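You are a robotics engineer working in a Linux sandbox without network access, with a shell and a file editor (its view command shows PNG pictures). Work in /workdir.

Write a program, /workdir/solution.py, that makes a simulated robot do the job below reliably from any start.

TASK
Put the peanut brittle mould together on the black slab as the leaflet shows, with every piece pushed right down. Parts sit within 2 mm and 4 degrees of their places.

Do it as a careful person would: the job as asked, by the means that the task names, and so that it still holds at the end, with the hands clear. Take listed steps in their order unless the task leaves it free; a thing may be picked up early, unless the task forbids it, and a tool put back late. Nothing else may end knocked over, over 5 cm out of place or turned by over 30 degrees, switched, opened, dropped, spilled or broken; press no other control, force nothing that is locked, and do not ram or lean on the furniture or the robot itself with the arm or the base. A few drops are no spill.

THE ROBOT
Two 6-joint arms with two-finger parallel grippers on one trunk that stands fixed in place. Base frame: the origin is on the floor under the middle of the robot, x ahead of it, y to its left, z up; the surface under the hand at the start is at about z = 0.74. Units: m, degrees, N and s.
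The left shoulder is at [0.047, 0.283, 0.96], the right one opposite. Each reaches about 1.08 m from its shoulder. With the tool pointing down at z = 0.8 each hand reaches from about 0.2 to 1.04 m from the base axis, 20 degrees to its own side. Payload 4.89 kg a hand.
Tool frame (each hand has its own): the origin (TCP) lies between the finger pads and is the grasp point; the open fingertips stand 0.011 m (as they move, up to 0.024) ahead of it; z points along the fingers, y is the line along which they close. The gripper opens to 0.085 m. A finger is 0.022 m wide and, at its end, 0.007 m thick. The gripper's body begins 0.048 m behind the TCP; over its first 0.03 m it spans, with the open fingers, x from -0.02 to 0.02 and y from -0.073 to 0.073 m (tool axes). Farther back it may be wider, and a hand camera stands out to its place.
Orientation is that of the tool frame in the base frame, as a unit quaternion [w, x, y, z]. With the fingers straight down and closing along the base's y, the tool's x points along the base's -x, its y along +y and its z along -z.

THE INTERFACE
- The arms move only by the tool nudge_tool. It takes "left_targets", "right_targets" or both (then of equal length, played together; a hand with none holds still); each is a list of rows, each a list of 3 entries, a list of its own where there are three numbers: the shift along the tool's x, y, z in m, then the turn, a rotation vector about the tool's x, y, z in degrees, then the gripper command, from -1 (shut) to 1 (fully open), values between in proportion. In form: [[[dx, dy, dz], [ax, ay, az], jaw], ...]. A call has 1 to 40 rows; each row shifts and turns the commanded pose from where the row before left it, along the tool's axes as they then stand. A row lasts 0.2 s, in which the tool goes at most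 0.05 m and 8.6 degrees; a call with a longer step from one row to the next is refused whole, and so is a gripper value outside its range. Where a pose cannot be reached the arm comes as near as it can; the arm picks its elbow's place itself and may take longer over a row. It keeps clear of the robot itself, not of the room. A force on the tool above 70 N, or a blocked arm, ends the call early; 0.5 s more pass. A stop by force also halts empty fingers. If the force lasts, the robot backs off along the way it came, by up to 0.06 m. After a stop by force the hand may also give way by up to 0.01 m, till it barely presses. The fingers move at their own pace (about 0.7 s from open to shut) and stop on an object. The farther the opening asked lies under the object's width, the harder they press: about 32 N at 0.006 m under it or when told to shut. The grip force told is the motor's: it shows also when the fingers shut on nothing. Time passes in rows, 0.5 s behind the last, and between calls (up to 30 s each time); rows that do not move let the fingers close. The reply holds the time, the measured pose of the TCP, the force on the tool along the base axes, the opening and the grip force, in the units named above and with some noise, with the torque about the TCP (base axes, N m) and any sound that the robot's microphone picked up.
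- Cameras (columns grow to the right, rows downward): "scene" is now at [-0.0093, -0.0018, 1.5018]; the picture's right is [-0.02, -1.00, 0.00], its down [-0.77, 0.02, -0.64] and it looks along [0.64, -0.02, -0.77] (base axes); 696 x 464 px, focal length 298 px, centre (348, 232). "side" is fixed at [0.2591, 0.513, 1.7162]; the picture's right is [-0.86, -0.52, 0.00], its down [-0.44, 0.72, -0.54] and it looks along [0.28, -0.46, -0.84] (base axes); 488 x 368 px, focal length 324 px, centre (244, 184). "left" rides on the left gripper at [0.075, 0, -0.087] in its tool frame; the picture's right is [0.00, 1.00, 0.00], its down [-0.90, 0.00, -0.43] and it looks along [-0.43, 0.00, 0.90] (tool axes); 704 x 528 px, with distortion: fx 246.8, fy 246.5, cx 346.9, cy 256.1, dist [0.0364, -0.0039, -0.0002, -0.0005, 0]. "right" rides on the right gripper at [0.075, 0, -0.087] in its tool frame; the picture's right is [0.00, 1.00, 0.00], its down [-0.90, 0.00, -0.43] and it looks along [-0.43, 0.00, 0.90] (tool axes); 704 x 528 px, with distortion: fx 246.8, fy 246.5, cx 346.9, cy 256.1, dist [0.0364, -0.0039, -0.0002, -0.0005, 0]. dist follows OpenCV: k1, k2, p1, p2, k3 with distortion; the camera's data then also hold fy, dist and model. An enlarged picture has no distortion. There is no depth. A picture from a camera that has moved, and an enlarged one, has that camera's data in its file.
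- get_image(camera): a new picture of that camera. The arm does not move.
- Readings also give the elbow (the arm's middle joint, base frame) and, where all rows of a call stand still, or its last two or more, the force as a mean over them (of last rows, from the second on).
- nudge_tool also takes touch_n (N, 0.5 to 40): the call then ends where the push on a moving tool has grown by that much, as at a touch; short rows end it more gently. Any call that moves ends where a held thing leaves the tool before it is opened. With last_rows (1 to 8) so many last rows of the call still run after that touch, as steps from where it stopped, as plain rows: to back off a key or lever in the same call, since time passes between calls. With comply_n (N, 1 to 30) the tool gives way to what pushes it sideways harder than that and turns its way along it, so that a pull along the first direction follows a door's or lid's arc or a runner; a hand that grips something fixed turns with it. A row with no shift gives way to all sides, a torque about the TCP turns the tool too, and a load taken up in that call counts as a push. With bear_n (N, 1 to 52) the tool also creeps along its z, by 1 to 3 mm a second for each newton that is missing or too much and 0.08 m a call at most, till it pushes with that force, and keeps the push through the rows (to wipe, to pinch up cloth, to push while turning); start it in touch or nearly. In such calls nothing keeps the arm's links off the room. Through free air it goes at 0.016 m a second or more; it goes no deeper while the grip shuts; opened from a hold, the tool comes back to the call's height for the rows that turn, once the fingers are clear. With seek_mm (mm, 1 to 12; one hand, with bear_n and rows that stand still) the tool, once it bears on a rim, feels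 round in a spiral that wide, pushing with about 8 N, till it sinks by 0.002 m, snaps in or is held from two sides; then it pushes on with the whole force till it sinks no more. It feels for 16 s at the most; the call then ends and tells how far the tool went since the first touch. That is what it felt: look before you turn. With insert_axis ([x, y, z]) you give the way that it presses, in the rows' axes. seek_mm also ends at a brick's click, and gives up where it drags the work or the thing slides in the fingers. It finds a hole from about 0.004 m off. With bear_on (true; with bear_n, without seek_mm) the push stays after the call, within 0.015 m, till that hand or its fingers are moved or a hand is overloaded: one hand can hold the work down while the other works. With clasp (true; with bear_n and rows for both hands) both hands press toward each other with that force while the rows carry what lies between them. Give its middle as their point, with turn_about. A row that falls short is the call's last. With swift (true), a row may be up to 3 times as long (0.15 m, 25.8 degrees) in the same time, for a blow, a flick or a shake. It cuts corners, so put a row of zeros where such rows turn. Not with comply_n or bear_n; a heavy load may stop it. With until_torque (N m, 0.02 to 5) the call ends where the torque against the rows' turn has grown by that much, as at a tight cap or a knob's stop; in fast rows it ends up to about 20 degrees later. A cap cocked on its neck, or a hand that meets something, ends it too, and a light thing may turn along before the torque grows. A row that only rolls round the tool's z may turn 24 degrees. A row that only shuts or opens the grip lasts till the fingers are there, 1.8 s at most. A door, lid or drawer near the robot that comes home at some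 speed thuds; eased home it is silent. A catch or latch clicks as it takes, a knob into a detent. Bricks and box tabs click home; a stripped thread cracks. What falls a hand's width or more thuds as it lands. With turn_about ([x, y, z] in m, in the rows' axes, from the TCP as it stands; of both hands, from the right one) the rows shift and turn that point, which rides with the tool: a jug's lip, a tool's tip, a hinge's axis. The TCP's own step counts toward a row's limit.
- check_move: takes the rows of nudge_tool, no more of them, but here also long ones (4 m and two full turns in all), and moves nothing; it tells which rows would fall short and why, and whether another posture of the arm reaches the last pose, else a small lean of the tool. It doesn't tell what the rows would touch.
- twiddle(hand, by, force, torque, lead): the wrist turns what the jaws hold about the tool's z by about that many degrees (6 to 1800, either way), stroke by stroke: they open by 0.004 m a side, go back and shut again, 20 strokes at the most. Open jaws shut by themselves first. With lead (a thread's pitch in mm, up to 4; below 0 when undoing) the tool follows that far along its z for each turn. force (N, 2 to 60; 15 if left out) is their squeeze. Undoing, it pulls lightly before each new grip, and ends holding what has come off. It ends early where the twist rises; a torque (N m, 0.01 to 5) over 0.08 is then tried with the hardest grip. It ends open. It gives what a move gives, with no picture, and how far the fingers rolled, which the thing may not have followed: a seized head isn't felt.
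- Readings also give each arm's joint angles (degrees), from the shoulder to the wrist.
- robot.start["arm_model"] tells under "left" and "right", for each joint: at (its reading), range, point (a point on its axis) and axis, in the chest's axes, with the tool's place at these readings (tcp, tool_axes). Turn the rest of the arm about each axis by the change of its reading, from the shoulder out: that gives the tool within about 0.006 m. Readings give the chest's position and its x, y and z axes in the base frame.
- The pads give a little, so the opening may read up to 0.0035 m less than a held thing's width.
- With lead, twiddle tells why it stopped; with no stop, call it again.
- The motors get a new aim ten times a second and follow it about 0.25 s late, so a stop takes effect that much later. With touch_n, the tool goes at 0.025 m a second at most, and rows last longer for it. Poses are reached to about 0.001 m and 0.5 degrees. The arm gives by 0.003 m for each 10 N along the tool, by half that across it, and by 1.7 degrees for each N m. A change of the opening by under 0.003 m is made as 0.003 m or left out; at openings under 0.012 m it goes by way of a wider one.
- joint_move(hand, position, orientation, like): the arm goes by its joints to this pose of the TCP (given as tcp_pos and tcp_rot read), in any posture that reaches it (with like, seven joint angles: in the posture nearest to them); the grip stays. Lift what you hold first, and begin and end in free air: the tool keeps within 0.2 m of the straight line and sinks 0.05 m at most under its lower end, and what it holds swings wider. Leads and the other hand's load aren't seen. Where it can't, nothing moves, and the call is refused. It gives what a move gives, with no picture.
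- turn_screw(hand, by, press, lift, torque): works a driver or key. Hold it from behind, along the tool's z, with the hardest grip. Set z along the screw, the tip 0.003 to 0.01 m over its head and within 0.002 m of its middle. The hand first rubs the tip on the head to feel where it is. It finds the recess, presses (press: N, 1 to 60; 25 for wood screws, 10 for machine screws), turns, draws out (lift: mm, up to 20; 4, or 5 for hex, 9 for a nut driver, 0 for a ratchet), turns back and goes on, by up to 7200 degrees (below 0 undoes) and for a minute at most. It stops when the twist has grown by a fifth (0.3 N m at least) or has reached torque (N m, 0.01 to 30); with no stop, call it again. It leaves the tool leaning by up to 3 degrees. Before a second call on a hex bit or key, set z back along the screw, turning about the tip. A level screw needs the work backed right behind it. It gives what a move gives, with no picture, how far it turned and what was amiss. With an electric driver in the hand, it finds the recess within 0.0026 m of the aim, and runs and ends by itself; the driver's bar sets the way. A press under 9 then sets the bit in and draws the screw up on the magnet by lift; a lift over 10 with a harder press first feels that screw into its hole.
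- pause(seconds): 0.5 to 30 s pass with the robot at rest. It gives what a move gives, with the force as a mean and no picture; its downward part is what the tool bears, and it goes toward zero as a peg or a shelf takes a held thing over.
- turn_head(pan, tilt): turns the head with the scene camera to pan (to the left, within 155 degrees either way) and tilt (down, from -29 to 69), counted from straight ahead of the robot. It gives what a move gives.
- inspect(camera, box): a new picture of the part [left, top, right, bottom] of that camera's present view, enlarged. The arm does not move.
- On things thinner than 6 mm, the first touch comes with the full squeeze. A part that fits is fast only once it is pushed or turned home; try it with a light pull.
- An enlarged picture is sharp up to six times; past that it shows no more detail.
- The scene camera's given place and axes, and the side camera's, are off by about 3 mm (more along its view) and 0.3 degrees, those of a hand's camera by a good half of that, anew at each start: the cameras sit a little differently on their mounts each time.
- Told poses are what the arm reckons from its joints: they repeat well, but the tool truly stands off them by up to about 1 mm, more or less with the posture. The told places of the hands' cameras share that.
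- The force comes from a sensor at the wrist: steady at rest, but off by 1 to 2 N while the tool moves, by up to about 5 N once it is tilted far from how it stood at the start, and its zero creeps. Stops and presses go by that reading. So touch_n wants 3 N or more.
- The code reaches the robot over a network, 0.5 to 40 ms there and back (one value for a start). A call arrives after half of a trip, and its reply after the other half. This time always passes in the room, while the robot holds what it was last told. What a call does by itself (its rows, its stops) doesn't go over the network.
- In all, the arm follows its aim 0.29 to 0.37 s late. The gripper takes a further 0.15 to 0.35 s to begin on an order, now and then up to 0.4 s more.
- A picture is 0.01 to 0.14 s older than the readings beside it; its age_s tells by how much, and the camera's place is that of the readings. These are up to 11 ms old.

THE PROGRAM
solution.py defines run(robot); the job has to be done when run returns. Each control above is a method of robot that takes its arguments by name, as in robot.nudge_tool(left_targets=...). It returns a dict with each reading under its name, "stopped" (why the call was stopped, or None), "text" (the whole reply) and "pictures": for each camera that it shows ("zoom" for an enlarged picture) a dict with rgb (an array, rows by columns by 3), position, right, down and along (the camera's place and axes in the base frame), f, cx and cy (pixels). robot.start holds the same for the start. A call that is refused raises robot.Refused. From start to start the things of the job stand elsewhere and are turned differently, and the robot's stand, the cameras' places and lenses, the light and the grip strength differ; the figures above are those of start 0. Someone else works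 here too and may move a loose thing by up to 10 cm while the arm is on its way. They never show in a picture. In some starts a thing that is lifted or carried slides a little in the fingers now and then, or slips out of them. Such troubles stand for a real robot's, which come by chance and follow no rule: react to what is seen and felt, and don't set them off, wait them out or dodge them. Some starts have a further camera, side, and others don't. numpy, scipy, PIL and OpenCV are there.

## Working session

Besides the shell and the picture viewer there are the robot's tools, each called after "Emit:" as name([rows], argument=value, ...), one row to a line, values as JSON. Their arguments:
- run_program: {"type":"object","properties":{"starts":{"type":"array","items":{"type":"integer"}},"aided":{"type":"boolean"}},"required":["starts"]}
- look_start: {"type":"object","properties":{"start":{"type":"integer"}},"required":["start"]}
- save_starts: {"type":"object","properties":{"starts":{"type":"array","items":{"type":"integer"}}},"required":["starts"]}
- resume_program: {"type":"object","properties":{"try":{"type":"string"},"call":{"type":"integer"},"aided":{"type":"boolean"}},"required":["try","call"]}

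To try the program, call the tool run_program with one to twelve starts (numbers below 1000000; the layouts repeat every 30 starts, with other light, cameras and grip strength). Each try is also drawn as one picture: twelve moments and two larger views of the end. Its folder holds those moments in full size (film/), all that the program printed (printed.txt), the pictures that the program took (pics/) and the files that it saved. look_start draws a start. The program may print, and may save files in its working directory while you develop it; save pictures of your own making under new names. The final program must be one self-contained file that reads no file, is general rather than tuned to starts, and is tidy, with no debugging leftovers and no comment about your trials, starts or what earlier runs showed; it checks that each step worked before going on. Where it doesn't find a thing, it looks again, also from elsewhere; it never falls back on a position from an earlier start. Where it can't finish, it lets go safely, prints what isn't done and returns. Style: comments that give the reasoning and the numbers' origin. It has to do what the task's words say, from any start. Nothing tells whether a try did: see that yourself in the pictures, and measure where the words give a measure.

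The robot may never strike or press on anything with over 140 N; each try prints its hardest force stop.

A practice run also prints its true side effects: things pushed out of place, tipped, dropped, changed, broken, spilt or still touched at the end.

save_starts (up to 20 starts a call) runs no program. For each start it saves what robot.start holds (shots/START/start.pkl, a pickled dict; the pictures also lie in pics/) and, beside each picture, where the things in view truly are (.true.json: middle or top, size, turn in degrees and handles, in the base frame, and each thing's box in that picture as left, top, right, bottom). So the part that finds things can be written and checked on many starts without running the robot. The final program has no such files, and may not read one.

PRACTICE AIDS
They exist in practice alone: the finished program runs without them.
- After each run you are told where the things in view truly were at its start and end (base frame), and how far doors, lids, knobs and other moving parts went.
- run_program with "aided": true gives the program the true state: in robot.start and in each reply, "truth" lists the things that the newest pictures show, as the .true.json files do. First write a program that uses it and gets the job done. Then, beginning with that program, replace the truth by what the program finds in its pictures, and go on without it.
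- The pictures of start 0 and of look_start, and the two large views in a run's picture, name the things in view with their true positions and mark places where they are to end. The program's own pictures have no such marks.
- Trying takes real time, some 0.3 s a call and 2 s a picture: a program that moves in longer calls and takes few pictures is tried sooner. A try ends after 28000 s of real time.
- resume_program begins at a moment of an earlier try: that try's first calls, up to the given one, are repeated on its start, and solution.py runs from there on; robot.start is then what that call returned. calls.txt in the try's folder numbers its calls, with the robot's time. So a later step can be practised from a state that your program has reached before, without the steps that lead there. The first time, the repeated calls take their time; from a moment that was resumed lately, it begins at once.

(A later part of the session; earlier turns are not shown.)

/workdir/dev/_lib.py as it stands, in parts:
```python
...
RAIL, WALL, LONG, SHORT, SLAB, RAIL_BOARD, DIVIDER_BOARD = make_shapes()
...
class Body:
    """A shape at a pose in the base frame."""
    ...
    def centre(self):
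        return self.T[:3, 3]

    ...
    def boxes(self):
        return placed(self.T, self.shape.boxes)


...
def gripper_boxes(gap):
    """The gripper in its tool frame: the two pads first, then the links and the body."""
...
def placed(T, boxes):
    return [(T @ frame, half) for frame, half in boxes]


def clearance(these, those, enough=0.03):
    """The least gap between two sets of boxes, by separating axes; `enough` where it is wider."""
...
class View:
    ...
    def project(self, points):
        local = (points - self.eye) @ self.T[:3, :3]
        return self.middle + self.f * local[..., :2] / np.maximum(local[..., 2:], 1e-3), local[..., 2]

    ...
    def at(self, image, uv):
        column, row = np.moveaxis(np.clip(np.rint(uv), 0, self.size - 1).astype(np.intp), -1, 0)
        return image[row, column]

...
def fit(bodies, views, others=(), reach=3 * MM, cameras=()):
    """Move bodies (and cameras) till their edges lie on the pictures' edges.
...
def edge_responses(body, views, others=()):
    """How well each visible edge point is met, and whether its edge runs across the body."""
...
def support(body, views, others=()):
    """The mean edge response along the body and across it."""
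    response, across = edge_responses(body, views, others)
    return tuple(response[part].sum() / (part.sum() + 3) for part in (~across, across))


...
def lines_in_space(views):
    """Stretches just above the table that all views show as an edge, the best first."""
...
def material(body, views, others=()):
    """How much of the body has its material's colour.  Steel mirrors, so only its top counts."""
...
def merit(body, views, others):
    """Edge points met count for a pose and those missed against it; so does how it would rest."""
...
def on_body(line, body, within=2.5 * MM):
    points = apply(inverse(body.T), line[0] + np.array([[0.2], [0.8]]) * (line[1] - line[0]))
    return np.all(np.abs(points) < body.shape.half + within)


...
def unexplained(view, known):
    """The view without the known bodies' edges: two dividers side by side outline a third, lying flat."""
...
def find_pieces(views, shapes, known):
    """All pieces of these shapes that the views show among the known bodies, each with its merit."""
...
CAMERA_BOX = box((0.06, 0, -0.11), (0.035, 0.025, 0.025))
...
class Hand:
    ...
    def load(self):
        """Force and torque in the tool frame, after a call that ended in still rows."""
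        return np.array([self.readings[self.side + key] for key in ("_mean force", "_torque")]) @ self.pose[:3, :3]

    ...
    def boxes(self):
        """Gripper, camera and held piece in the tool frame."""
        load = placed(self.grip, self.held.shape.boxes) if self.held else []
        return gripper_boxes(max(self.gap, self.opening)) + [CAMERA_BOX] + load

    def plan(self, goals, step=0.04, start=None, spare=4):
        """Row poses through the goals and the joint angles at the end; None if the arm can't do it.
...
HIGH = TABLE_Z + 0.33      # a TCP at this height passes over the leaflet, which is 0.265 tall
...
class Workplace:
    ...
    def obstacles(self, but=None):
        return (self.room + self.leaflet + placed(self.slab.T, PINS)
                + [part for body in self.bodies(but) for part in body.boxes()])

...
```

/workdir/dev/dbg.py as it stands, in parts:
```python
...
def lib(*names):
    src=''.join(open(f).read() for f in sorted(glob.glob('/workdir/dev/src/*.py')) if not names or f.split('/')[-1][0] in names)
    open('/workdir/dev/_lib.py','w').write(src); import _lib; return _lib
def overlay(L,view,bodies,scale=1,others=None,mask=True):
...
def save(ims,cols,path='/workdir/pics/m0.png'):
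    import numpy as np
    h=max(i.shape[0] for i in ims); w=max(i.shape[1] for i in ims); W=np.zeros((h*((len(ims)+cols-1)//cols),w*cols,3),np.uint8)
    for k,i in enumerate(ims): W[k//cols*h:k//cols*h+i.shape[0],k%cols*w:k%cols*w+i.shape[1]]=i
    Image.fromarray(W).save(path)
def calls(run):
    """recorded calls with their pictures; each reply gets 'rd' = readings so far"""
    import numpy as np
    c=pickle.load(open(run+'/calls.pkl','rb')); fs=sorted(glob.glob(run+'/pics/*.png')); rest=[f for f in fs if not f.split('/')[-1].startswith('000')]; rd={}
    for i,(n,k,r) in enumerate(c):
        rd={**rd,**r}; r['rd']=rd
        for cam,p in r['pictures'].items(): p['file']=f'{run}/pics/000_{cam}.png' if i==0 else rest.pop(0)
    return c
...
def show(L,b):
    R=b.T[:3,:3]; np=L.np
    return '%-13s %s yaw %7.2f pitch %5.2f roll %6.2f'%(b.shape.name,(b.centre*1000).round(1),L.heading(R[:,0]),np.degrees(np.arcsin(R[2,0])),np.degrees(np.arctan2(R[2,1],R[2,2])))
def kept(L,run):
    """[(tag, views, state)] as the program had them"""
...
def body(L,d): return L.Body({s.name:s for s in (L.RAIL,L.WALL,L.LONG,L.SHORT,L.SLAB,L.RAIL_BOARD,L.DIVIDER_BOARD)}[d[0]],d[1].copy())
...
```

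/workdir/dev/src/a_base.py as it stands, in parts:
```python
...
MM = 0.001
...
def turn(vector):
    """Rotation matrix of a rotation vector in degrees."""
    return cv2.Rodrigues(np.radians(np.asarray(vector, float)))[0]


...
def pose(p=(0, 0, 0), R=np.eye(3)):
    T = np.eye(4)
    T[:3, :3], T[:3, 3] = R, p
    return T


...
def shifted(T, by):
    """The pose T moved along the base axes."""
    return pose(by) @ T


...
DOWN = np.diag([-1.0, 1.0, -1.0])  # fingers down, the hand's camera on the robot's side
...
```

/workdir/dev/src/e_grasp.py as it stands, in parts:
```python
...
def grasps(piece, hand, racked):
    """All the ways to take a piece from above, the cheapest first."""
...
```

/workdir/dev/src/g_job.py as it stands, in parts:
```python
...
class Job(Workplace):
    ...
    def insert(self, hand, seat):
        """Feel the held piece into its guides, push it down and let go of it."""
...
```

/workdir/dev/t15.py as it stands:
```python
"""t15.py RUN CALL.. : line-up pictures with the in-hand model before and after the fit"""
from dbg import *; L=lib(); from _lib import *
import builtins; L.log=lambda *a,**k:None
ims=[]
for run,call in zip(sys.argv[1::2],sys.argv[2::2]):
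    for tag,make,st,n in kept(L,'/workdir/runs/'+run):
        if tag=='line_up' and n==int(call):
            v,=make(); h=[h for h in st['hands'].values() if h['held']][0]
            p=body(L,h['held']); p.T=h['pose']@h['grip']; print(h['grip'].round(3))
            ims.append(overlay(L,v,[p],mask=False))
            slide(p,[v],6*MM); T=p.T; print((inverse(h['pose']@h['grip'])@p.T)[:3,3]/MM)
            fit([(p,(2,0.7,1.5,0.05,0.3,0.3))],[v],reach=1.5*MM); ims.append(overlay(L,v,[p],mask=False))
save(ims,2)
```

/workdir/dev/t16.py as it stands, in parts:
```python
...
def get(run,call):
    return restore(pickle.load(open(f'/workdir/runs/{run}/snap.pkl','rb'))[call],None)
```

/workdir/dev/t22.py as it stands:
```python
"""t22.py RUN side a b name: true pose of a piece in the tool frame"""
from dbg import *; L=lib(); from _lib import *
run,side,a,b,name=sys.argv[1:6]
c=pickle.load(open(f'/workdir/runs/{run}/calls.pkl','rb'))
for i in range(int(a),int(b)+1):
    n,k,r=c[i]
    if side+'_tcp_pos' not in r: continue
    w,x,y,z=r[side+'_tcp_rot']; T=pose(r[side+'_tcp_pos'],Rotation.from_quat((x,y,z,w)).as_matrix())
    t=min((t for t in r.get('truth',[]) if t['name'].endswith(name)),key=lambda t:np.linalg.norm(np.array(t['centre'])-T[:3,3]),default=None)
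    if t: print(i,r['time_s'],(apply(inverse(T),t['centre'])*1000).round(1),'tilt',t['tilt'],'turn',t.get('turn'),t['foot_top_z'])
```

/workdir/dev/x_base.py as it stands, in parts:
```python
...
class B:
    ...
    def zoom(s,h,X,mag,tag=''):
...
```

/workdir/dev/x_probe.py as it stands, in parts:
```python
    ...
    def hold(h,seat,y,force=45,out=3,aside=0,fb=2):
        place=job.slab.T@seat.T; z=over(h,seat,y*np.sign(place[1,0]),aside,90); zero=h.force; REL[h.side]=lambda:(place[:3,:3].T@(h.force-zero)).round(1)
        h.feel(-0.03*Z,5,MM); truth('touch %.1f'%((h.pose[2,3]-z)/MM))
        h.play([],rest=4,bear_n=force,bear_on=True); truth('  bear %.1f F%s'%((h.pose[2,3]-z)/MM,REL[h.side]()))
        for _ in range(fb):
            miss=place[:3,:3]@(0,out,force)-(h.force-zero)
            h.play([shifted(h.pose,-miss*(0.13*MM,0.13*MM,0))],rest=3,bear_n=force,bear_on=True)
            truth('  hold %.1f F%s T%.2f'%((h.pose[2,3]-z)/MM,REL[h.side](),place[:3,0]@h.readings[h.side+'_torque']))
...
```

```bash
cd /workdir; python3 - <<'E'
from PIL import Image
import glob
for s in (31,33,40,42):
    fs=sorted(glob.glob(f'runs/053_start{s}/pics/*zoom.png')); print(s,len(fs),fs[-6:], Image.open(f'runs/053_start{s}/film.png').size)
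E
cat dev/t16.py; cat dev/mont.py; grep -vE "measure|pressed|enter|hold " runs/053_start31/log.txt | sed -n '/^\[510/,$p' | cut -c1-170 | head -50
```

```text
31 225 ['runs/053_start31/pics/887_zoom.png', 'runs/053_start31/pics/889_zoom.png', 'runs/053_start31/pics/891_zoom.png', 'runs/053_start31/pics/893_zoom.png', 'runs/053_start31/pics/895_zoom.png', 'runs/053_start31/pics/897_zoom.png'] (1280, 1000)
33 101 ['runs/053_start33/pics/463_zoom.png', 'runs/053_start33/pics/465_zoom.png', 'runs/053_start33/pics/467_zoom.png', 'runs/053_start33/pics/470_zoom.png', 'runs/053_start33/pics/472_zoom.png', 'runs/053_start33/pics/474_zoom.png'] (1280, 1000)
40 269 ['runs/053_start40/pics/983_zoom.png', 'runs/053_start40/pics/985_zoom.png', 'runs/053_start40/pics/988_zoom.png', 'runs/053_start40/pics/990_zoom.png', 'runs/053_start40/pics/992_zoom.png', 'runs/053_start40/pics/999_zoom.png'] (1280, 1000)
42 58 ['runs/053_start42/pics/180_zoom.png', 'runs/053_start42/pics/183_zoom.png', 'runs/053_start42/pics/185_zoom.png', 'runs/053_start42/pics/188_zoom.png', 'runs/053_start42/pics/190_zoom.png', 'runs/053_start42/pics/193_zoom.png'] (1280, 1000)
"""restore a job snapshot offline: from t16 import *; job=get(run,call)"""
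from dbg import *
import subprocess,importlib
src=''.join(open(f).read() for f in sorted(glob.glob('/workdir/dev/src/*.py')))+open('/workdir/dev/hook.py').read()
open('/workdir/dev/_full.py','w').write(src)
import _full as L
from _full import *
L.log=lambda *a,**k:print(*a,**k)
def get(run,call):
    return restore(pickle.load(open(f'/workdir/runs/{run}/snap.pkl','rb'))[call],None)
import sys
from PIL import Image
out=sys.argv[1]; cols=int(sys.argv[2]); sc=float(sys.argv[3]); fs=sys.argv[4:]
ims=[Image.open(f).convert('RGB') for f in fs]
ims=[i.resize((int(i.width*sc),int(i.height*sc)),Image.LANCZOS) for i in ims]
w=max(i.width for i in ims); h=max(i.height for i in ims)
W=Image.new('RGB',(w*cols,h*((len(ims)+cols-1)//cols)))
for k,i in enumerate(ims): W.paste(i,((k%cols)*w,(k//cols)*h))
W.save(out)
[510] mould [0.84 0.84] r(1.0 0.0|0.67) r(0.7 0.0|0.80) e(0.5 0.0|0.69) e(0.6 0.0|0.59) l(1.0 0.0|0.53) l(0.9 0.0|0.59) s(0.8 0.0|0.59) s(0.3 0.0|0.67) s(0.2 0.0|0.63) s(
[510]    TRUE [0.562, 0.095] r0(-1 1 0 t0) r1(-1 1 0 t0) e2(-1 1 0 t0) e3(-1 0 0 t1) l4(-1 1 0 t1) l5(-1 1 0 t2) s6(-1 1 0 t0) s7(-1 1 0 t0) s8(-1 1 0 t0) s9(-1 1 0 t1) s
[510] choose nothing ['short divider [595.2 -75.2 743.7] yaw   -5.10 pitch -0.25 roll -107.56']
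[510] push right [683. -83. 770.] [-198.   18.    0.]
[515]    pushed by [-200.   17.   -2.]
[561] TROUBLE no short divider can be seen
[580]    found short divider [595.4 -75.5 743.4] yaw  174.98 pitch  0.00 roll 103.36 3.5
[580] choose nothing ['short divider [595.4 -75.5 743.4] yaw  174.98 pitch  0.00 roll 103.36']
[580] push right [683. -83. 766.] [-178.   16.    0.]
[585]    pushed by [-180.   14.    1.]
[631] TROUBLE no short divider can be seen
[650]    found short divider [583.1 -74.5 743.6] yaw  174.88 pitch  0.26 roll 102.86 4.4
[650] choose nothing ['short divider [583.1 -74.5 743.6] yaw  174.88 pitch  0.26 roll 102.86']
[650] push right [671. -82. 766.] [-168.   15.    0.]
[654]    pushed by [-31.   4.  -2.]
[661]    found short divider [557.2 -70.  741.4] yaw   -4.36 pitch  0.05 roll -98.25 4.8
[661] choose nothing ['short divider [557.2 -70.  741.4] yaw   -4.36 pitch  0.05 roll -98.25']
[661] push right [645. -82. 767.] [-59.   4.  -0.]
[665]    pushed by [-58.   5.  -0.]
[711] TROUBLE no short divider can be seen
[718]    found short divider [513.5 -67.1 741.7] yaw   -4.55 pitch -0.06 roll -89.94 6.4
[718] choose nothing ['short divider [513.5 -67.1 741.7] yaw   -4.55 pitch -0.06 roll -89.94']
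[718] push right [425. -65. 766.] [69. -5. -0.]
[722]    pushed by [68. -4. -1.]
[768] TROUBLE no short divider can be seen
[814] TROUBLE no short divider can be seen
[821]    found short divider [572.6 -71.4 741.2] yaw  175.58 pitch -0.03 roll  99.38 4.7
[821] choose nothing ['short divider [572.6 -71.4 741.2] yaw  175.58 pitch -0.03 roll  99.38']
[834]    found short divider [572.6 -71.6 741.7] yaw   -4.35 pitch  0.05 roll -89.96 4.8
[834] choose nothing ['short divider [572.6 -71.6 741.7] yaw   -4.35 pitch  0.05 roll -89.96']
[835] real 2194 cpu 107 sim 1720.5
```

```bash
cd /workdir/dev; cat > t24.py <<'E'
"""t24.py RUN:CALL.. : the survey pictures at/before these calls (one row each), no overlay unless -o"""
from dbg import *; L=lib(); from _lib import *
L.log=lambda *a,**k:None
ims=[]; ov='-o' in sys.argv
for a in [a for a in sys.argv[1:] if ':' in a]:
    run,call=a.split(':')
    tag,make,st,n=[k for k in kept(L,'/workdir/runs/'+run) if k[0]=='survey' and k[3]<=int(call)][-1]
    bodies=[body(L,d) for d in [st['slab'],*st['boards'],*st['loose'],*st['seated'].values()]]
    print(a,n)
    for v in make(): ims.append(overlay(L,v,bodies if ov else [],mask=False))
save(ims,3)
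E
python3 t24.py 053_start31:413 053_start40:548
```

```text
053_start31:413 413
053_start40:548 548
```

View /workdir/pics/m0.png

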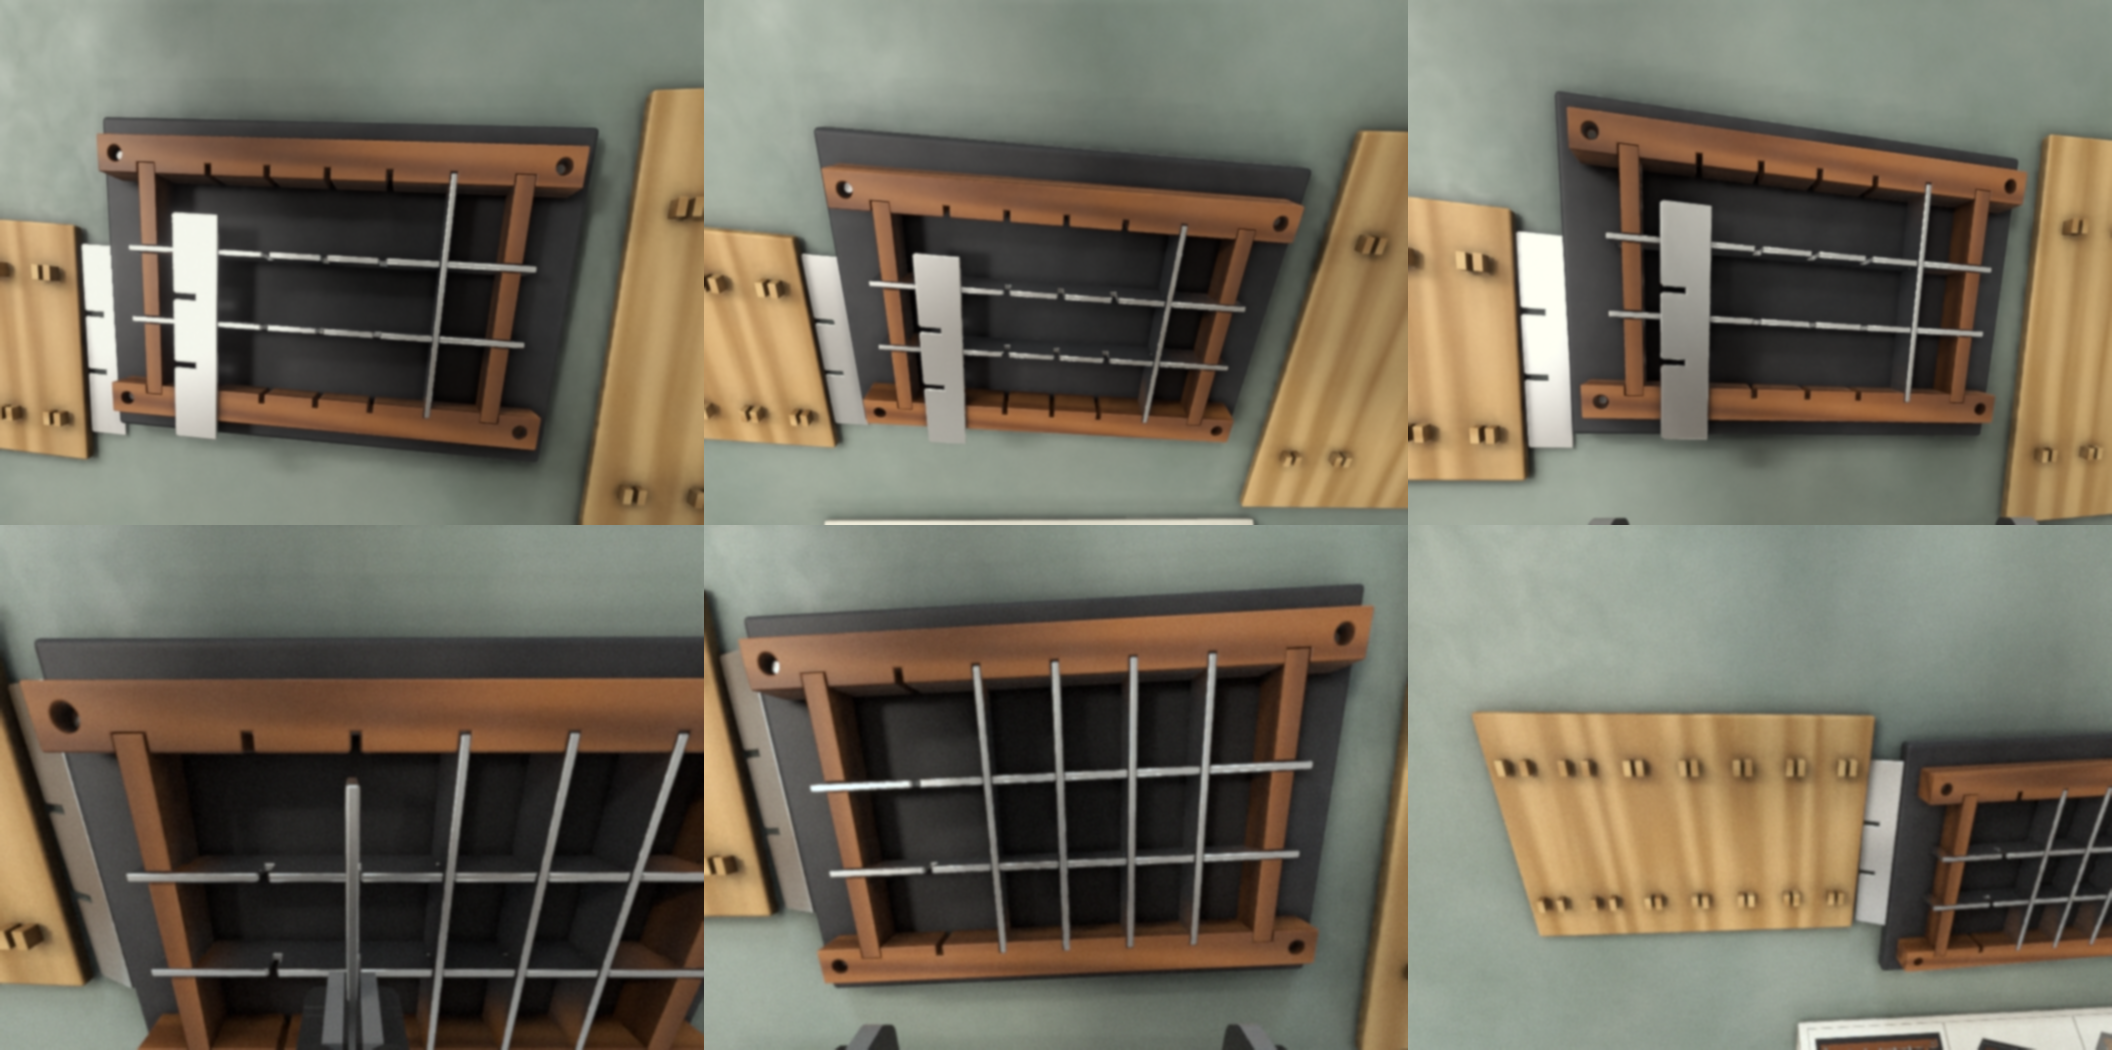

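```bash
cd /workdir; sed -n '/^\[5[3-9][0-9]\]/,/^\[66[0-9]\]/p' runs/053_start38/log.txt | grep -v measure | cut -c1-200 | head -70
```

```text
[532]    enter [ 0.1 -0.3  2.1] [ 0.  -0.2 -0.3] -0.7 true [26, 54] 
[533]    pushed to 2.3 [-2.1, -2.8, 13.4] true [12, 48] g3:29 
[539]    pressed 8 15.4 -0.3
[543]    pressed 8 -0.4 -1.0
[546] mould [0.85 0.88] r(1.0 0.0|0.70) r(0.7 0.0|0.60) e(0.5 0.0|0.68) e(0.5 0.0|0.54) l(1.2 0.0|0.63) l(1.1 0.0|0.64) s(0.8 0.0|0.71) s(0.7 0.0|0.74) s(0.5 0.0|0.69)
[546]    TRUE [0.598, 0.091] r0(0 -0 0 t0) r1(-0 -0 1 t4) e2(1 0 0 t1) e3(-0 1 0 t2) l4(0 1 0 t0) l5(-0 1 0 t2) s6(0 1 0 t0) s7(-1 1 0 t0) s8(-1 1 0 t1)
[546] choose right short divider [ 653.5 -234.1  764.4] yaw    0.14 pitch  0.50 roll   0.82 cost 3.7 hold [ 0.  0. 19.] [ 0.  0. -1.] 0.019 False
[553]    shut 0.0026 [-0.0002 -0.0004  0.0187]
[554]    weight [-0.2 -0.   1.1]
[556]    line up: arm [ 0.07 -0.59 -1.21] [-0.12  0.1   0.02] met 0.61
[556]       in hand [-0.27  0.11 -0.2 ] [-0.   -0.01 -0.25] [0.71 0.71]
[559]    landed [ -0.2   6.6 -28.9] [ 0.35 -0.08  0.15] true [28, 56] g4:29 
[563]    enter [-0.2 -0.4  2.4] [ 1.7 -0.3 -1.9] -2.6 true [26, 54] g4:29 
[564]    enter [ 1.5 -0.2  2.7] [-3.   0.1 -0.2] 0.1 true [25, 54] g3:29 
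[565]    pushed to 0.1 [0.3, -2.3, 8.9] true [0, 29] g4:29 
[570]    pressed 9 0.1 -0.8
[574]    pressed 9 -0.6 -0.8
[577] mould [0.86 0.88] r(1.0 0.0|0.70) r(0.7 0.0|0.59) e(0.5 0.0|0.66) e(1.4 0.0|0.56) l(1.0 0.0|0.66) l(1.1 0.0|0.69) s(0.8 0.0|0.70) s(0.7 0.0|0.74) s(0.5 0.0|0.71) s(0.8 0.0|0.75)
[577]    TRUE [0.598, 0.091] r0(0 -0 0 t0) r1(-0 -0 1 t4) e2(1 0 0 t1) e3(-0 1 0 t2) l4(0 1 0 t0) l5(-0 1 0 t1) s6(0 1 0 t0) s7(-1 1 0 t0) s8(-1 1 0 t0) s9(-1 1 0 t1)
[577] choose right short divider [ 652.8 -271.4  764.1] yaw    0.26 pitch  0.18 roll   1.71 cost 4.1 hold [ 0.  0. 19.] [ 0.  0. -1.] 0.019 False
[584]    shut 0.0026 [-0.0003 -0.001   0.0192]
[585]    weight [ 0.1 -0.3  0.9]
[587]    line up: arm [-0.06 -0.69 -1.01] [-0.14  0.01 -0.  ] met 0.59
[587]       in hand [ 3.   -0.15  0.08] [-0.    0.01 -0.08] [0.55 0.37]
[590]    landed [ -0.3   5.9 -30. ] [ 0.32  0.36 -0.11] true [28, 56] g4:29 
[594]    enter [ 0.8 -0.2  1.8] [-0.1 -0.3 -1.8] -0.8 true [25, 56] g4:29 
[595]    pushed to 1.8 [-0.8, -3.3, 13.9] true [8, 57] g4:29 
[600]    pressed 10 17.1 16.9
[603]    pressed 10 16.9 16.6
[606]    pressed 10 17.1 16.7
[610]    pressed 10 22.8 22.7
[613]    pressed 10 22.8 22.4
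[616]    pressed 10 22.9 22.4
[620]    pressed 10 11.3 11.3
[623]    pressed 10 11.4 9.9
[626]    pressed 10 10.5 9.3
[627] TROUBLE the short divider is not right down
[632] slab slab          [598.6  91.  749. ] yaw  -90.02 pitch  0.00 roll  -0.00 [0.8 0.6]
[638]    found short divider [604.   20.9 797.4] yaw  179.09 pitch -21.68 roll   0.20 4.8
[638] mould [0.84 0.81] r(0.7 0.0|0.64) r(0.3 0.0|0.62) e(0.7 0.0|0.71) e(1.0 -0.0|0.53) l(1.1 0.0|0.55) l(1.0 0.0|0.57) s(0.5 0.0|0.66) s(0.8 0.0|0.68) s(1.1 0.0|0.57) s(0.9 0.0|0.57)
[638]    TRUE [0.598, 0.092] r0(0 1 0 t0) r1(1 -0 0 t2) e2(2 1 0 t1) e3(-0 1 0 t2) l4(1 1 0 t0) l5(1 1 0 t2) s6(0 1 0 t0) s7(0 1 0 t0) s8(0 1 3 t2) s9(-0 -0 3 t2) s10(1 6 25 t22)
[638] choose right short divider [604.   20.9 797.4] yaw  179.09 pitch -21.68 roll   0.20 cost 1.4 hold [ 0.  0. 19.] [ 0.  0. -1.] 0.019 False
[645]    shut 0.0026 [0.0001 0.0003 0.018 ]
[645] TROUBLE no way for the left arm to [0.58 0.09 0.82]
[654]    found short divider [603.4  19.9 796.9] yaw   -1.66 pitch 21.51 roll   0.73 4.2
[654] choose right short divider [603.4  19.9 796.9] yaw   -1.66 pitch 21.51 roll   0.73 cost 7.4 hold [ 0.  0. 19.] [ 0.  0. -1.] 0.019 False
[662]    shut 0.0033 [-0.0003  0.0006  0.019 ]
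```

```bash
cd /workdir/dev; sed -i "s/fs=sorted(glob.glob(run+'\/pics\/\*.png'));/fs=sorted(glob.glob(run+'\/pics\/*.png'),key=lambda f:(int(f.split('\/')[-1].split('_')[0]),f));/; s/    for i,(n,k,r) in enumerate(c):/    rest=rest[len(rest)-sum(len(r['pictures']) for _,_,r in c[1:]):]\n    for i,(n,k,r) in enumerate(c):/" dbg.py; sed -n 24,34p dbg.py; cat > /tmp/a.py <<'E'
import sys; sys.path.insert(0,'/workdir/dev')
from t16 import *
job=get('053_start42',81); p=[p for p in job.loose if p.shape is RAIL][0]; hand=job.left
print(job.leaflet[0][0][:3,3],job.room[1][0][:3,3],hand.chain.y_limit)
for b in job.bodies(): print(show(b))
fixed=job.obstacles(but=p); above = hand.plan([pose((0.5, p.centre[1] * 0.7, HIGH), DOWN)])
n=0
for g in grasps(p,hand,False):
    T=p.T@g.hold
    c=min(clearance(placed(T, gripper_boxes(gap) + [CAMERA_BOX]), fixed, 0.004) for gap in (g.opening,0.02))
    if c>-0.001 and n<12:
        n+=1; print(round(g.cost,1),(g.hold[:3,3]*1e3).round(),g.hold[:3,2].round(2),g.opening,round(c*1e3,1),bool(hand.plan([T @ pose(-0.12 * Z), T, shifted(T, 0.07 * Z)], 0.08, (above[0][-1], above[1]))))
print(any(clearance(p.boxes(), board.boxes()[1:]) < 2 * MM for board in job.boards.values()), job.botched)
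E
python3 /tmp/a.py
```

```text
    Image.fromarray(W).save(path)
def calls(run):
    """recorded calls with their pictures; each reply gets 'rd' = readings so far"""
    import numpy as np
    c=pickle.load(open(run+'/calls.pkl','rb')); fs=sorted(glob.glob(run+'/pics/*.png'),key=lambda f:(int(f.split('/')[-1].split('_')[0]),f)); rest=[f for f in fs if not f.split('/')[-1].startswith('000')]; rd={}
    rest=rest[len(rest)-sum(len(r['pictures']) for _,_,r in c[1:]):]
    for i,(n,k,r) in enumerate(c):
        rd={**rd,**r}; r['rd']=rd
        for cam,p in r['pictures'].items(): p['file']=f'{run}/pics/000_{cam}.png' if i==0 else rest.pop(0)
    return c
def pic(p):Traceback (most recent call last):
  File "/tmp/a.py", line 3, in <module>
    job=get('053_start42',81); p=[p for p in job.loose if p.shape is RAIL][0]; hand=job.left
                                 ~~~~~~~~~~~~~~~~~~~~~~~~~~~~~~~~~~~~~~~~~^^^
IndexError: list index out of range
```

```bash
cd /workdir/dev; sed -i "s/get('053_start42',81)/get('053_start42',80)/" /tmp/a.py; python3 /tmp/a.py; python3 t22.py 053_start38 right 584 596 "short divider"; python3 t15.py 053_start38 587
```

```text
[0.92602424 0.13287584 0.875     ] [0.6        0.83887584 1.        ] 0.6918758373374695
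slab          [638.6 131.7 749. ] yaw  -85.55 pitch  0.00 roll  -0.00
divider board [ 624.7 -195.5  745. ] yaw  -90.16 pitch  0.00 roll  -0.00
rail board    [648.6 419.9 745. ] yaw  -94.81 pitch  0.00 roll   0.00
end wall      [ 529.  -266.1  754.3] yaw  -90.27 pitch -0.34 roll  -0.02
end wall      [ 619.8 -381.9  760.5] yaw  -77.49 pitch -5.21 roll   1.27
short divider [ 624.8 -153.1  762.8] yaw   -0.05 pitch -0.22 roll   0.54
short divider [ 624.8 -231.6  763.4] yaw   -0.11 pitch -0.11 roll  -1.42
short divider [ 624.9 -192.2  763. ] yaw   -0.12 pitch -0.39 roll   0.41
short divider [ 624.9 -113.6  762.6] yaw   -0.05 pitch -0.21 roll   2.52
short divider [625.1 -75.  762.2] yaw   -0.12 pitch -0.12 roll   0.72
long divider  [643.1 346.3 763.2] yaw   -4.94 pitch -0.42 roll  -0.41
long divider  [646.1 390.4 764.1] yaw   -4.79 pitch  0.17 roll  -0.49
rail          [679.3 408.9 763.1] yaw  175.67 pitch -0.15 roll -179.85
rail          [711.4 137.4 772. ] yaw   94.45 pitch  0.00 roll   0.00
4.6 [-35.   6. -23.] [ 0.   -0.26  0.97] 0.026000000000000002 -0.9 True
4.8 [-46.   6. -23.] [ 0.   -0.26  0.97] 0.026000000000000002 -0.9 True
4.9 [-56.   6. -23.] [ 0.   -0.26  0.97] 0.026000000000000002 -0.8 True
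5.5 [-35.   6. -23.] [ 0.   -0.26  0.97] 0.026000000000000002 -0.9 True
5.7 [-46.   6. -23.] [ 0.   -0.26  0.97] 0.026000000000000002 -0.9 True
13.2 [-72.   6. -23.] [ 0.   -0.26  0.97] 0.026000000000000002 -0.6 True
13.5 [-90.   6. -23.] [ 0.   -0.26  0.97] 0.026000000000000002 -0.5 True
False [array([[-9.96489487e-01,  8.37178520e-02,  1.53008093e-04,
         6.50051080e-01],
       [ 8.37175645e-02,  9.96488576e-01, -1.37394205e-03,
         4.38103367e-01],
       [-2.67494294e-04, -1.35630934e-03, -9.99999044e-01,
         7.82271953e-01],
       [ 0.00000000e+00,  0.00000000e+00,  0.00000000e+00,
         1.00000000e+00]])]
584 1291.7 [-12.6   0.2  19.9] tilt 0 turn None [0.75, 0.778]
585 1294.5 [-13.1   0.1  19.5] tilt 0 turn None [0.805, 0.833]
586 1298.2 [-12.4   0.4  19.9] tilt 0 turn None [0.804, 0.832]
588 1300.5 [-12.1   1.   20.4] tilt 0 turn None [0.803, 0.831]
589 1302.4 [-12.1   0.3  19.9] tilt 1 turn None [0.791, 0.821]
590 1305.4 [-12.8   1.   19.9] tilt 1 turn None [0.786, 0.814]
591 1306.3 [-12.9  -0.1  19.6] tilt 1 turn None [0.788, 0.816]
592 1308.0 [-12.5   0.7  20. ] tilt 1 turn None [0.788, 0.816]
593 1309.5 [-12.5   0.9  19.8] tilt 1 turn None [0.788, 0.816]
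594 1311.2 [-12.5   0.9  19.3] tilt 1 turn None [0.783, 0.814]
595 1312.6 [-11.4   0.7   2.9] tilt 9 turn None [0.766, 0.815]
596 1314.3 [-11.3  -0.2   2.9] tilt 9 turn None [0.766, 0.815]
[[-1.    -0.    -0.002 -0.   ]
 [-0.     1.    -0.    -0.   ]
 [ 0.002  0.    -1.     0.019]
 [ 0.     0.     0.     1.   ]]
[-1.46539643  0.          0.        ]
```

View /workdir/pics/m0.png

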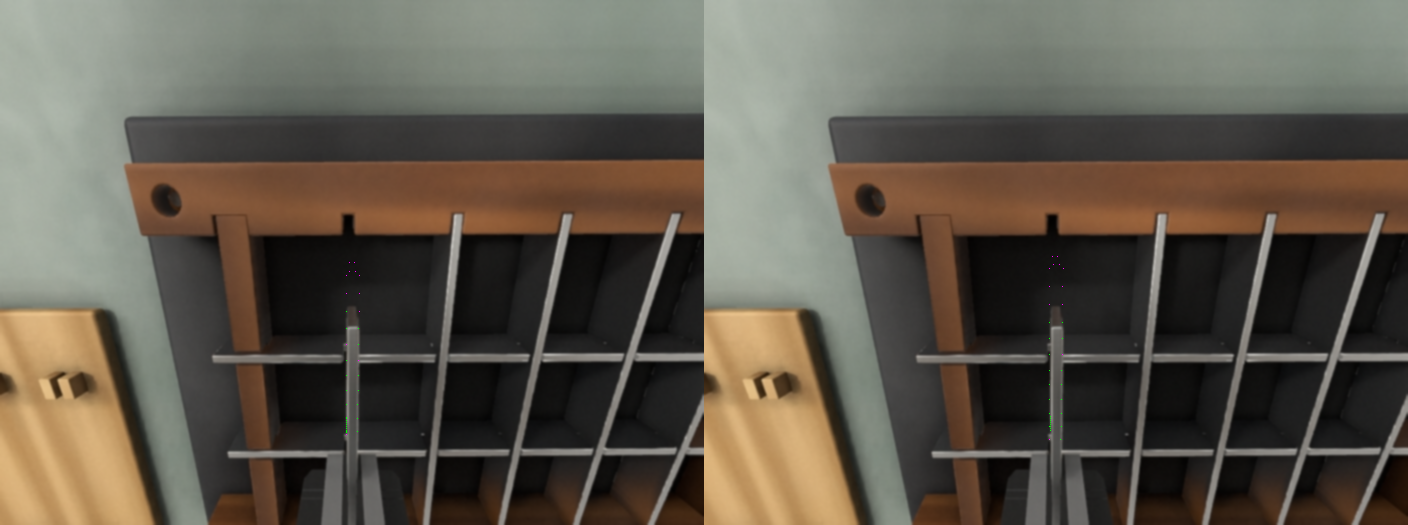

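```bash
cd /workdir/dev; grep -c slipped ../runs/04[1]_*/log.txt ../runs/039_*/log.txt | tr '\n' ' '; cat > t25.py <<'E'
"""t25.py RUN a b name : surveys in a range: merit of the true pose of the fallen piece, and what find_pieces finds"""
from dbg import *; L=lib(); from _lib import *
L.log=lambda *a,**k:None
run,a,b,name=sys.argv[1:5]; shape={'s':SHORT,'l':LONG}[name]
c=pickle.load(open(f'/workdir/runs/{run}/calls.pkl','rb')); ims=[]
for tag,make,st,n in kept(L,'/workdir/runs/'+run):
    if tag!='survey' or not int(a)<=n<=int(b): continue
    T=[t for k in range(n-6,n+1) for t in c[k][2].get('truth',[]) if t['name'].endswith(shape.name) and t['centre'][2]<.755]
    if not T: continue
    t=T[-1]; views=make(); known=[body(L,d) for d in [st['slab'],*st['boards'],*st['seated'].values(),*[d for d in st['loose'] if d[1][2,3]>.755]]]
    seen=[bool(v.at(v.free,v.project(np.array(t['centre']))[0])) for v in views]
    if sum(seen)<2: continue
    rest=[unexplained(v,known) for v in views]
    P=[Body(shape,pose(t['centre'],turn(Z*t['yaw'])@turn(X*r))) for r in (t['tilt'],-t['tilt'],180-t['tilt'],t['tilt']-180)]
    for p in P: fit([(p,(1,1,1,2,.5,.5))],rest,known); p.merit=merit(p,rest,known)
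    p=max(P,key=lambda p:p.merit); lines=lines_in_space(rest)
    print(n,seen,'true merit %.1f (raw %.1f)'%(p.merit,merit(p,views,known)),'pts',len(edge_responses(p,rest,known)[0]),np.round(support(p,rest,known),2),'mat %.2f'%material(p,rest,known),'lines',[i for i,l in enumerate(lines) if on_body(l,p)][:4],len(lines),[show(L,q)[14:]+' %.1f'%q.merit for q in find_pieces(views,[shape],known)])
    if len(ims)<6 and '-p' in sys.argv: ims+=[overlay(L,v,[p],others=known+[p],mask=False) for v in views]
if ims: save(ims,3)
E
python3 t25.py 053_start31 330 835 s; python3 t25.py 053_start40 390 700 s
```

```text
../runs/041_start10/log.txt:2 ../runs/041_start12/log.txt:2 ../runs/041_start13/log.txt:0 ../runs/041_start14/log.txt:0 ../runs/041_start15/log.txt:1 ../runs/041_start16/log.txt:1 ../runs/041_start17/log.txt:0 ../runs/041_start18/log.txt:0 ../runs/041_start19/log.txt:0 ../runs/041_start7/log.txt:0 ../runs/041_start8/log.txt:2 ../runs/041_start9/log.txt:0 ../runs/039_start11/log.txt:2 ../runs/039_start2/log.txt:1 ../runs/039_start3/log.txt:0 ../runs/039_start4/log.txt:0 ../runs/039_start5/log.txt:0 ../runs/039_start6/log.txt:2 342 [True, True, True] true merit 3.2 (raw 4.5) pts 500 [0.33 0.41] mat 0.98 lines [] 85 []
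348 [True, True, True] true merit 3.4 (raw 4.4) pts 469 [0.3  0.48] mat 0.98 lines [] 156 []
354 [True, True, True] true merit 3.6 (raw 5.3) pts 513 [0.3  0.48] mat 0.98 lines [] 106 []
386 [True, True, True] true merit 3.7 (raw 4.1) pts 502 [0.32 0.48] mat 0.98 lines [] 162 []
392 [True, True, True] true merit 0.0 (raw 2.3) pts 512 [0.29 0.18] mat 0.98 lines [2] 127 []
413 [True, True, True] true merit 3.4 (raw 4.8) pts 479 [0.34 0.43] mat 0.98 lines [] 85 ['[583.9  16.4 789.7] yaw   -4.37 pitch -0.19 roll -90.61 5.6', '[595.2 -75.2 743.7] yaw   -5.10 pitch -0.25 roll -107.56 3.9']
522 [True, True, False] true merit 0.0 (raw 2.8) pts 407 [0.17 0.11] mat 0.97 lines [] 52 []
528 [True, True, False] true merit 0.0 (raw 2.2) pts 309 [0.27 0.12] mat 0.97 lines [] 48 []
534 [True, True, True] true merit 3.9 (raw 5.7) pts 511 [0.33 0.46] mat 0.98 lines [] 106 []
540 [True, True, True] true merit 0.0 (raw 1.1) pts 542 [0.12 0.09] mat 0.98 lines [] 52 []
547 [False, True, True] true merit 0.0 (raw 1.0) pts 129 [0.19 0.12] mat 0.92 lines [] 144 []
568 [True, True, True] true merit 0.0 (raw 3.3) pts 427 [0.19 0.09] mat 0.98 lines [] 57 []
574 [True, True, False] true merit 0.0 (raw 2.4) pts 297 [0.16 0.13] mat 0.97 lines [] 34 []
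580 [True, True, True] true merit 0.0 (raw 2.3) pts 541 [0.25 0.18] mat 0.98 lines [] 106 ['[595.4 -75.5 743.4] yaw  174.98 pitch  0.00 roll 103.36 3.5']
592 [True, True, True] true merit 0.0 (raw 3.4) pts 509 [0.24 0.08] mat 0.98 lines [36, 53] 59 []
598 [True, True, True] true merit 0.0 (raw 3.2) pts 363 [0.25 0.12] mat 0.98 lines [] 60 []
604 [True, True, True] true merit 3.3 (raw 5.0) pts 501 [0.31 0.43] mat 0.98 lines [3] 83 []
610 [True, True, True] true merit 0.0 (raw 0.7) pts 540 [0.08 0.11] mat 0.98 lines [] 66 []
617 [True, True, False] true merit 0.0 (raw 0.9) pts 124 [0.25 0.12] mat 0.95 lines [] 131 []
638 [True, True, True] true merit 0.0 (raw 3.0) pts 514 [0.28 0.09] mat 0.98 lines [] 81 []
644 [True, False, True] true merit 0.0 (raw 2.9) pts 408 [0.17 0.1 ] mat 0.97 lines [] 58 []
650 [True, True, True] true merit 1.2 (raw 2.8) pts 527 [0.3 0.2] mat 0.98 lines [] 97 ['[583.1 -74.5 743.6] yaw  174.88 pitch  0.26 roll 102.86 4.4']
661 [True, True, True] true merit 4.8 (raw 6.5) pts 550 [0.33 0.55] mat 0.98 lines [56, 61] 86 ['[557.2 -70.  741.4] yaw   -4.36 pitch  0.05 roll -98.25 4.8']
672 [True, True, True] true merit 0.0 (raw 6.6) pts 570 [0.28 0.12] mat 0.98 lines [5, 6] 80 []
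678 [True, True, True] true merit 0.0 (raw 5.3) pts 591 [0.23 0.13] mat 0.98 lines [17] 60 []
684 [True, True, True] true merit 4.7 (raw 7.0) pts 413 [0.31 0.63] mat 0.98 lines [20, 25] 127 []
690 [True, True, True] true merit 4.9 (raw 7.9) pts 528 [0.37 0.51] mat 0.98 lines [8, 15] 56 []
697 [True, False, True] true merit 0.9 (raw 1.1) pts 108 [0.52 0.39] mat 0.88 lines [] 143 []
718 [True, True, True] true merit 6.3 (raw 9.6) pts 572 [0.4  0.59] mat 0.98 lines [8, 13] 82 ['[513.5 -67.1 741.7] yaw   -4.55 pitch -0.06 roll -89.94 6.4']
729 [True, True, True] true merit 5.8 (raw 11.3) pts 564 [0.36 0.59] mat 0.98 lines [] 96 []
735 [True, True, True] true merit 0.0 (raw 2.4) pts 515 [0.29 0.21] mat 0.98 lines [] 98 []
741 [True, True, True] true merit 3.5 (raw 6.7) pts 482 [0.31 0.46] mat 0.98 lines [] 58 []
747 [True, True, True] true merit 0.0 (raw 3.6) pts 489 [0.21 0.11] mat 0.98 lines [] 62 []
775 [True, True, True] true merit 4.7 (raw 8.8) pts 536 [0.3  0.56] mat 0.98 lines [] 91 []
781 [True, True, True] true merit 0.0 (raw 3.0) pts 557 [0.25 0.21] mat 0.98 lines [] 125 []
787 [True, True, True] true merit 0.0 (raw 6.2) pts 465 [0.26 0.43] mat 0.98 lines [] 65 []
793 [True, True, True] true merit 3.7 (raw 6.1) pts 436 [0.39 0.44] mat 0.98 lines [] 52 []
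800 [True, False, True] true merit 1.7 (raw 2.2) pts 190 [0.54 0.38] mat 0.96 lines [86] 121 []
821 [True, True, True] true merit 4.8 (raw 6.4) pts 561 [0.34 0.54] mat 0.98 lines [] 97 ['[572.6 -71.4 741.2] yaw  175.58 pitch -0.03 roll  99.38 4.7']
828 [True, True, True] true merit 6.5 (raw 10.8) pts 564 [0.44 0.56] mat 0.98 lines [] 85 []
834 [True, True, True] true merit 4.9 (raw 9.0) pts 570 [0.3  0.58] mat 0.98 lines [] 108 ['[572.6 -71.6 741.7] yaw   -4.35 pitch  0.05 roll -89.96 4.8']
403 [True, True, True] true merit 2.3 (raw 3.9) pts 466 [0.43 0.36] mat 0.98 lines [1, 2, 15] 78 []
409 [True, True, True] true merit 1.7 (raw 3.3) pts 511 [0.31 0.35] mat 0.97 lines [2, 3] 113 []
415 [True, True, True] true merit 2.0 (raw 3.7) pts 452 [0.41 0.33] mat 0.98 lines [2, 3, 31, 59] 93 []
451 [True, True, True] true merit 0.0 (raw 0.0) pts 326 [0.58 0.08] mat 0.98 lines [] 130 []
457 [True, True, True] true merit 3.1 (raw 4.6) pts 453 [0.57 0.36] mat 0.98 lines [2, 4, 11, 13] 121 []
476 [True, True, True] true merit 4.6 (raw 5.6) pts 504 [0.58 0.51] mat 0.98 lines [19, 22, 24, 53] 178 ['[ 575.3 -239.6  756.8] yaw    0.06 pitch  0.23 roll -64.27 5.0', '[585.7 -69.6 747.9] yaw    1.71 pitch  0.72 roll -59.75 4.6']
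482 [True, True, True] true merit 4.0 (raw 5.1) pts 493 [0.53 0.49] mat 0.98 lines [17, 18, 21, 33] 117 []
488 [True, True, True] true merit 4.4 (raw 5.5) pts 497 [0.61 0.46] mat 0.98 lines [0] 64 []
548 [True, True, True] true merit 4.0 (raw 5.4) pts 493 [0.53 0.49] mat 0.98 lines [14, 18, 40] 128 ['[585.7 -69.5 748. ] yaw -178.04 pitch -0.46 roll  59.79 4.0']
555 [True, True, True] true merit 1.0 (raw 2.5) pts 486 [0.46 0.1 ] mat 0.98 lines [20, 21] 94 []
561 [True, True, True] true merit 2.8 (raw 4.9) pts 494 [0.39 0.44] mat 0.98 lines [18, 19, 79, 88] 131 []
567 [True, True, True] true merit 2.5 (raw 4.4) pts 448 [0.48 0.35] mat 0.98 lines [14, 17, 34, 35] 121 []
573 [True, True, True] true merit 2.2 (raw 3.7) pts 421 [0.43 0.38] mat 0.98 lines [5, 37, 56] 108 []
579 [True, True, True] true merit 3.8 (raw 5.0) pts 468 [0.58 0.45] mat 0.98 lines [0, 1] 74 []
586 [True, True, False] true merit 0.0 (raw 0.0) pts 51 [0.66 0.  ] mat 0.86 lines [] 118 []
607 [True, True, True] true merit 3.0 (raw 4.8) pts 463 [0.45 0.45] mat 0.98 lines [10, 12, 53, 54] 134 []
613 [True, True, True] true merit 3.7 (raw 4.7) pts 446 [0.65 0.4 ] mat 0.98 lines [1, 12, 65] 98 []
619 [True, True, True] true merit 2.9 (raw 3.6) pts 426 [0.57 0.37] mat 0.98 lines [2, 10, 21, 23] 108 []
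625 [True, True, True] true merit 4.8 (raw 5.5) pts 518 [0.61 0.5 ] mat 0.98 lines [0, 1] 52 ['[585.7 -70.1 748.1] yaw    2.06 pitch  0.62 roll -58.58 5.0']
632 [True, True, False] true merit 0.0 (raw 0.0) pts 41 [0.77 0.  ] mat 0.84 lines [] 126 []
653 [True, True, True] true merit 3.5 (raw 4.6) pts 481 [0.52 0.44] mat 0.98 lines [] 109 []
659 [True, True, True] true merit 2.6 (raw 4.2) pts 445 [0.49 0.37] mat 0.98 lines [19, 21, 27, 37] 130 []
665 [True, True, True] true merit 2.5 (raw 3.8) pts 417 [0.5  0.37] mat 0.98 lines [3] 107 []
671 [True, True, True] true merit 4.7 (raw 5.7) pts 519 [0.61 0.47] mat 0.98 lines [0] 46 []
678 [True, True, False] true merit 0.0 (raw 0.0) pts 82 [0.51 0.05] mat 0.88 lines [] 126 []
699 [True, True, True] true merit 3.8 (raw 4.8) pts 482 [0.56 0.45] mat 0.98 lines [10, 18, 37] 130 ['[585.8 -69.4 748.4] yaw -178.03 pitch  0.07 roll  60.87 3.8']
```

```bash
cd /workdir/dev; python3 t25.py 053_start31 540 540 s -p >/dev/null; cp ../pics/m0.png /tmp/p1.png; python3 t25.py 053_start31 568 568 s -p > /dev/null; cp ../pics/m0.png /tmp/p2.png; python3 mont.py ../pics/m1.png 1 0.9 /tmp/p1.png /tmp/p2.png
```

```text
(no output)
```

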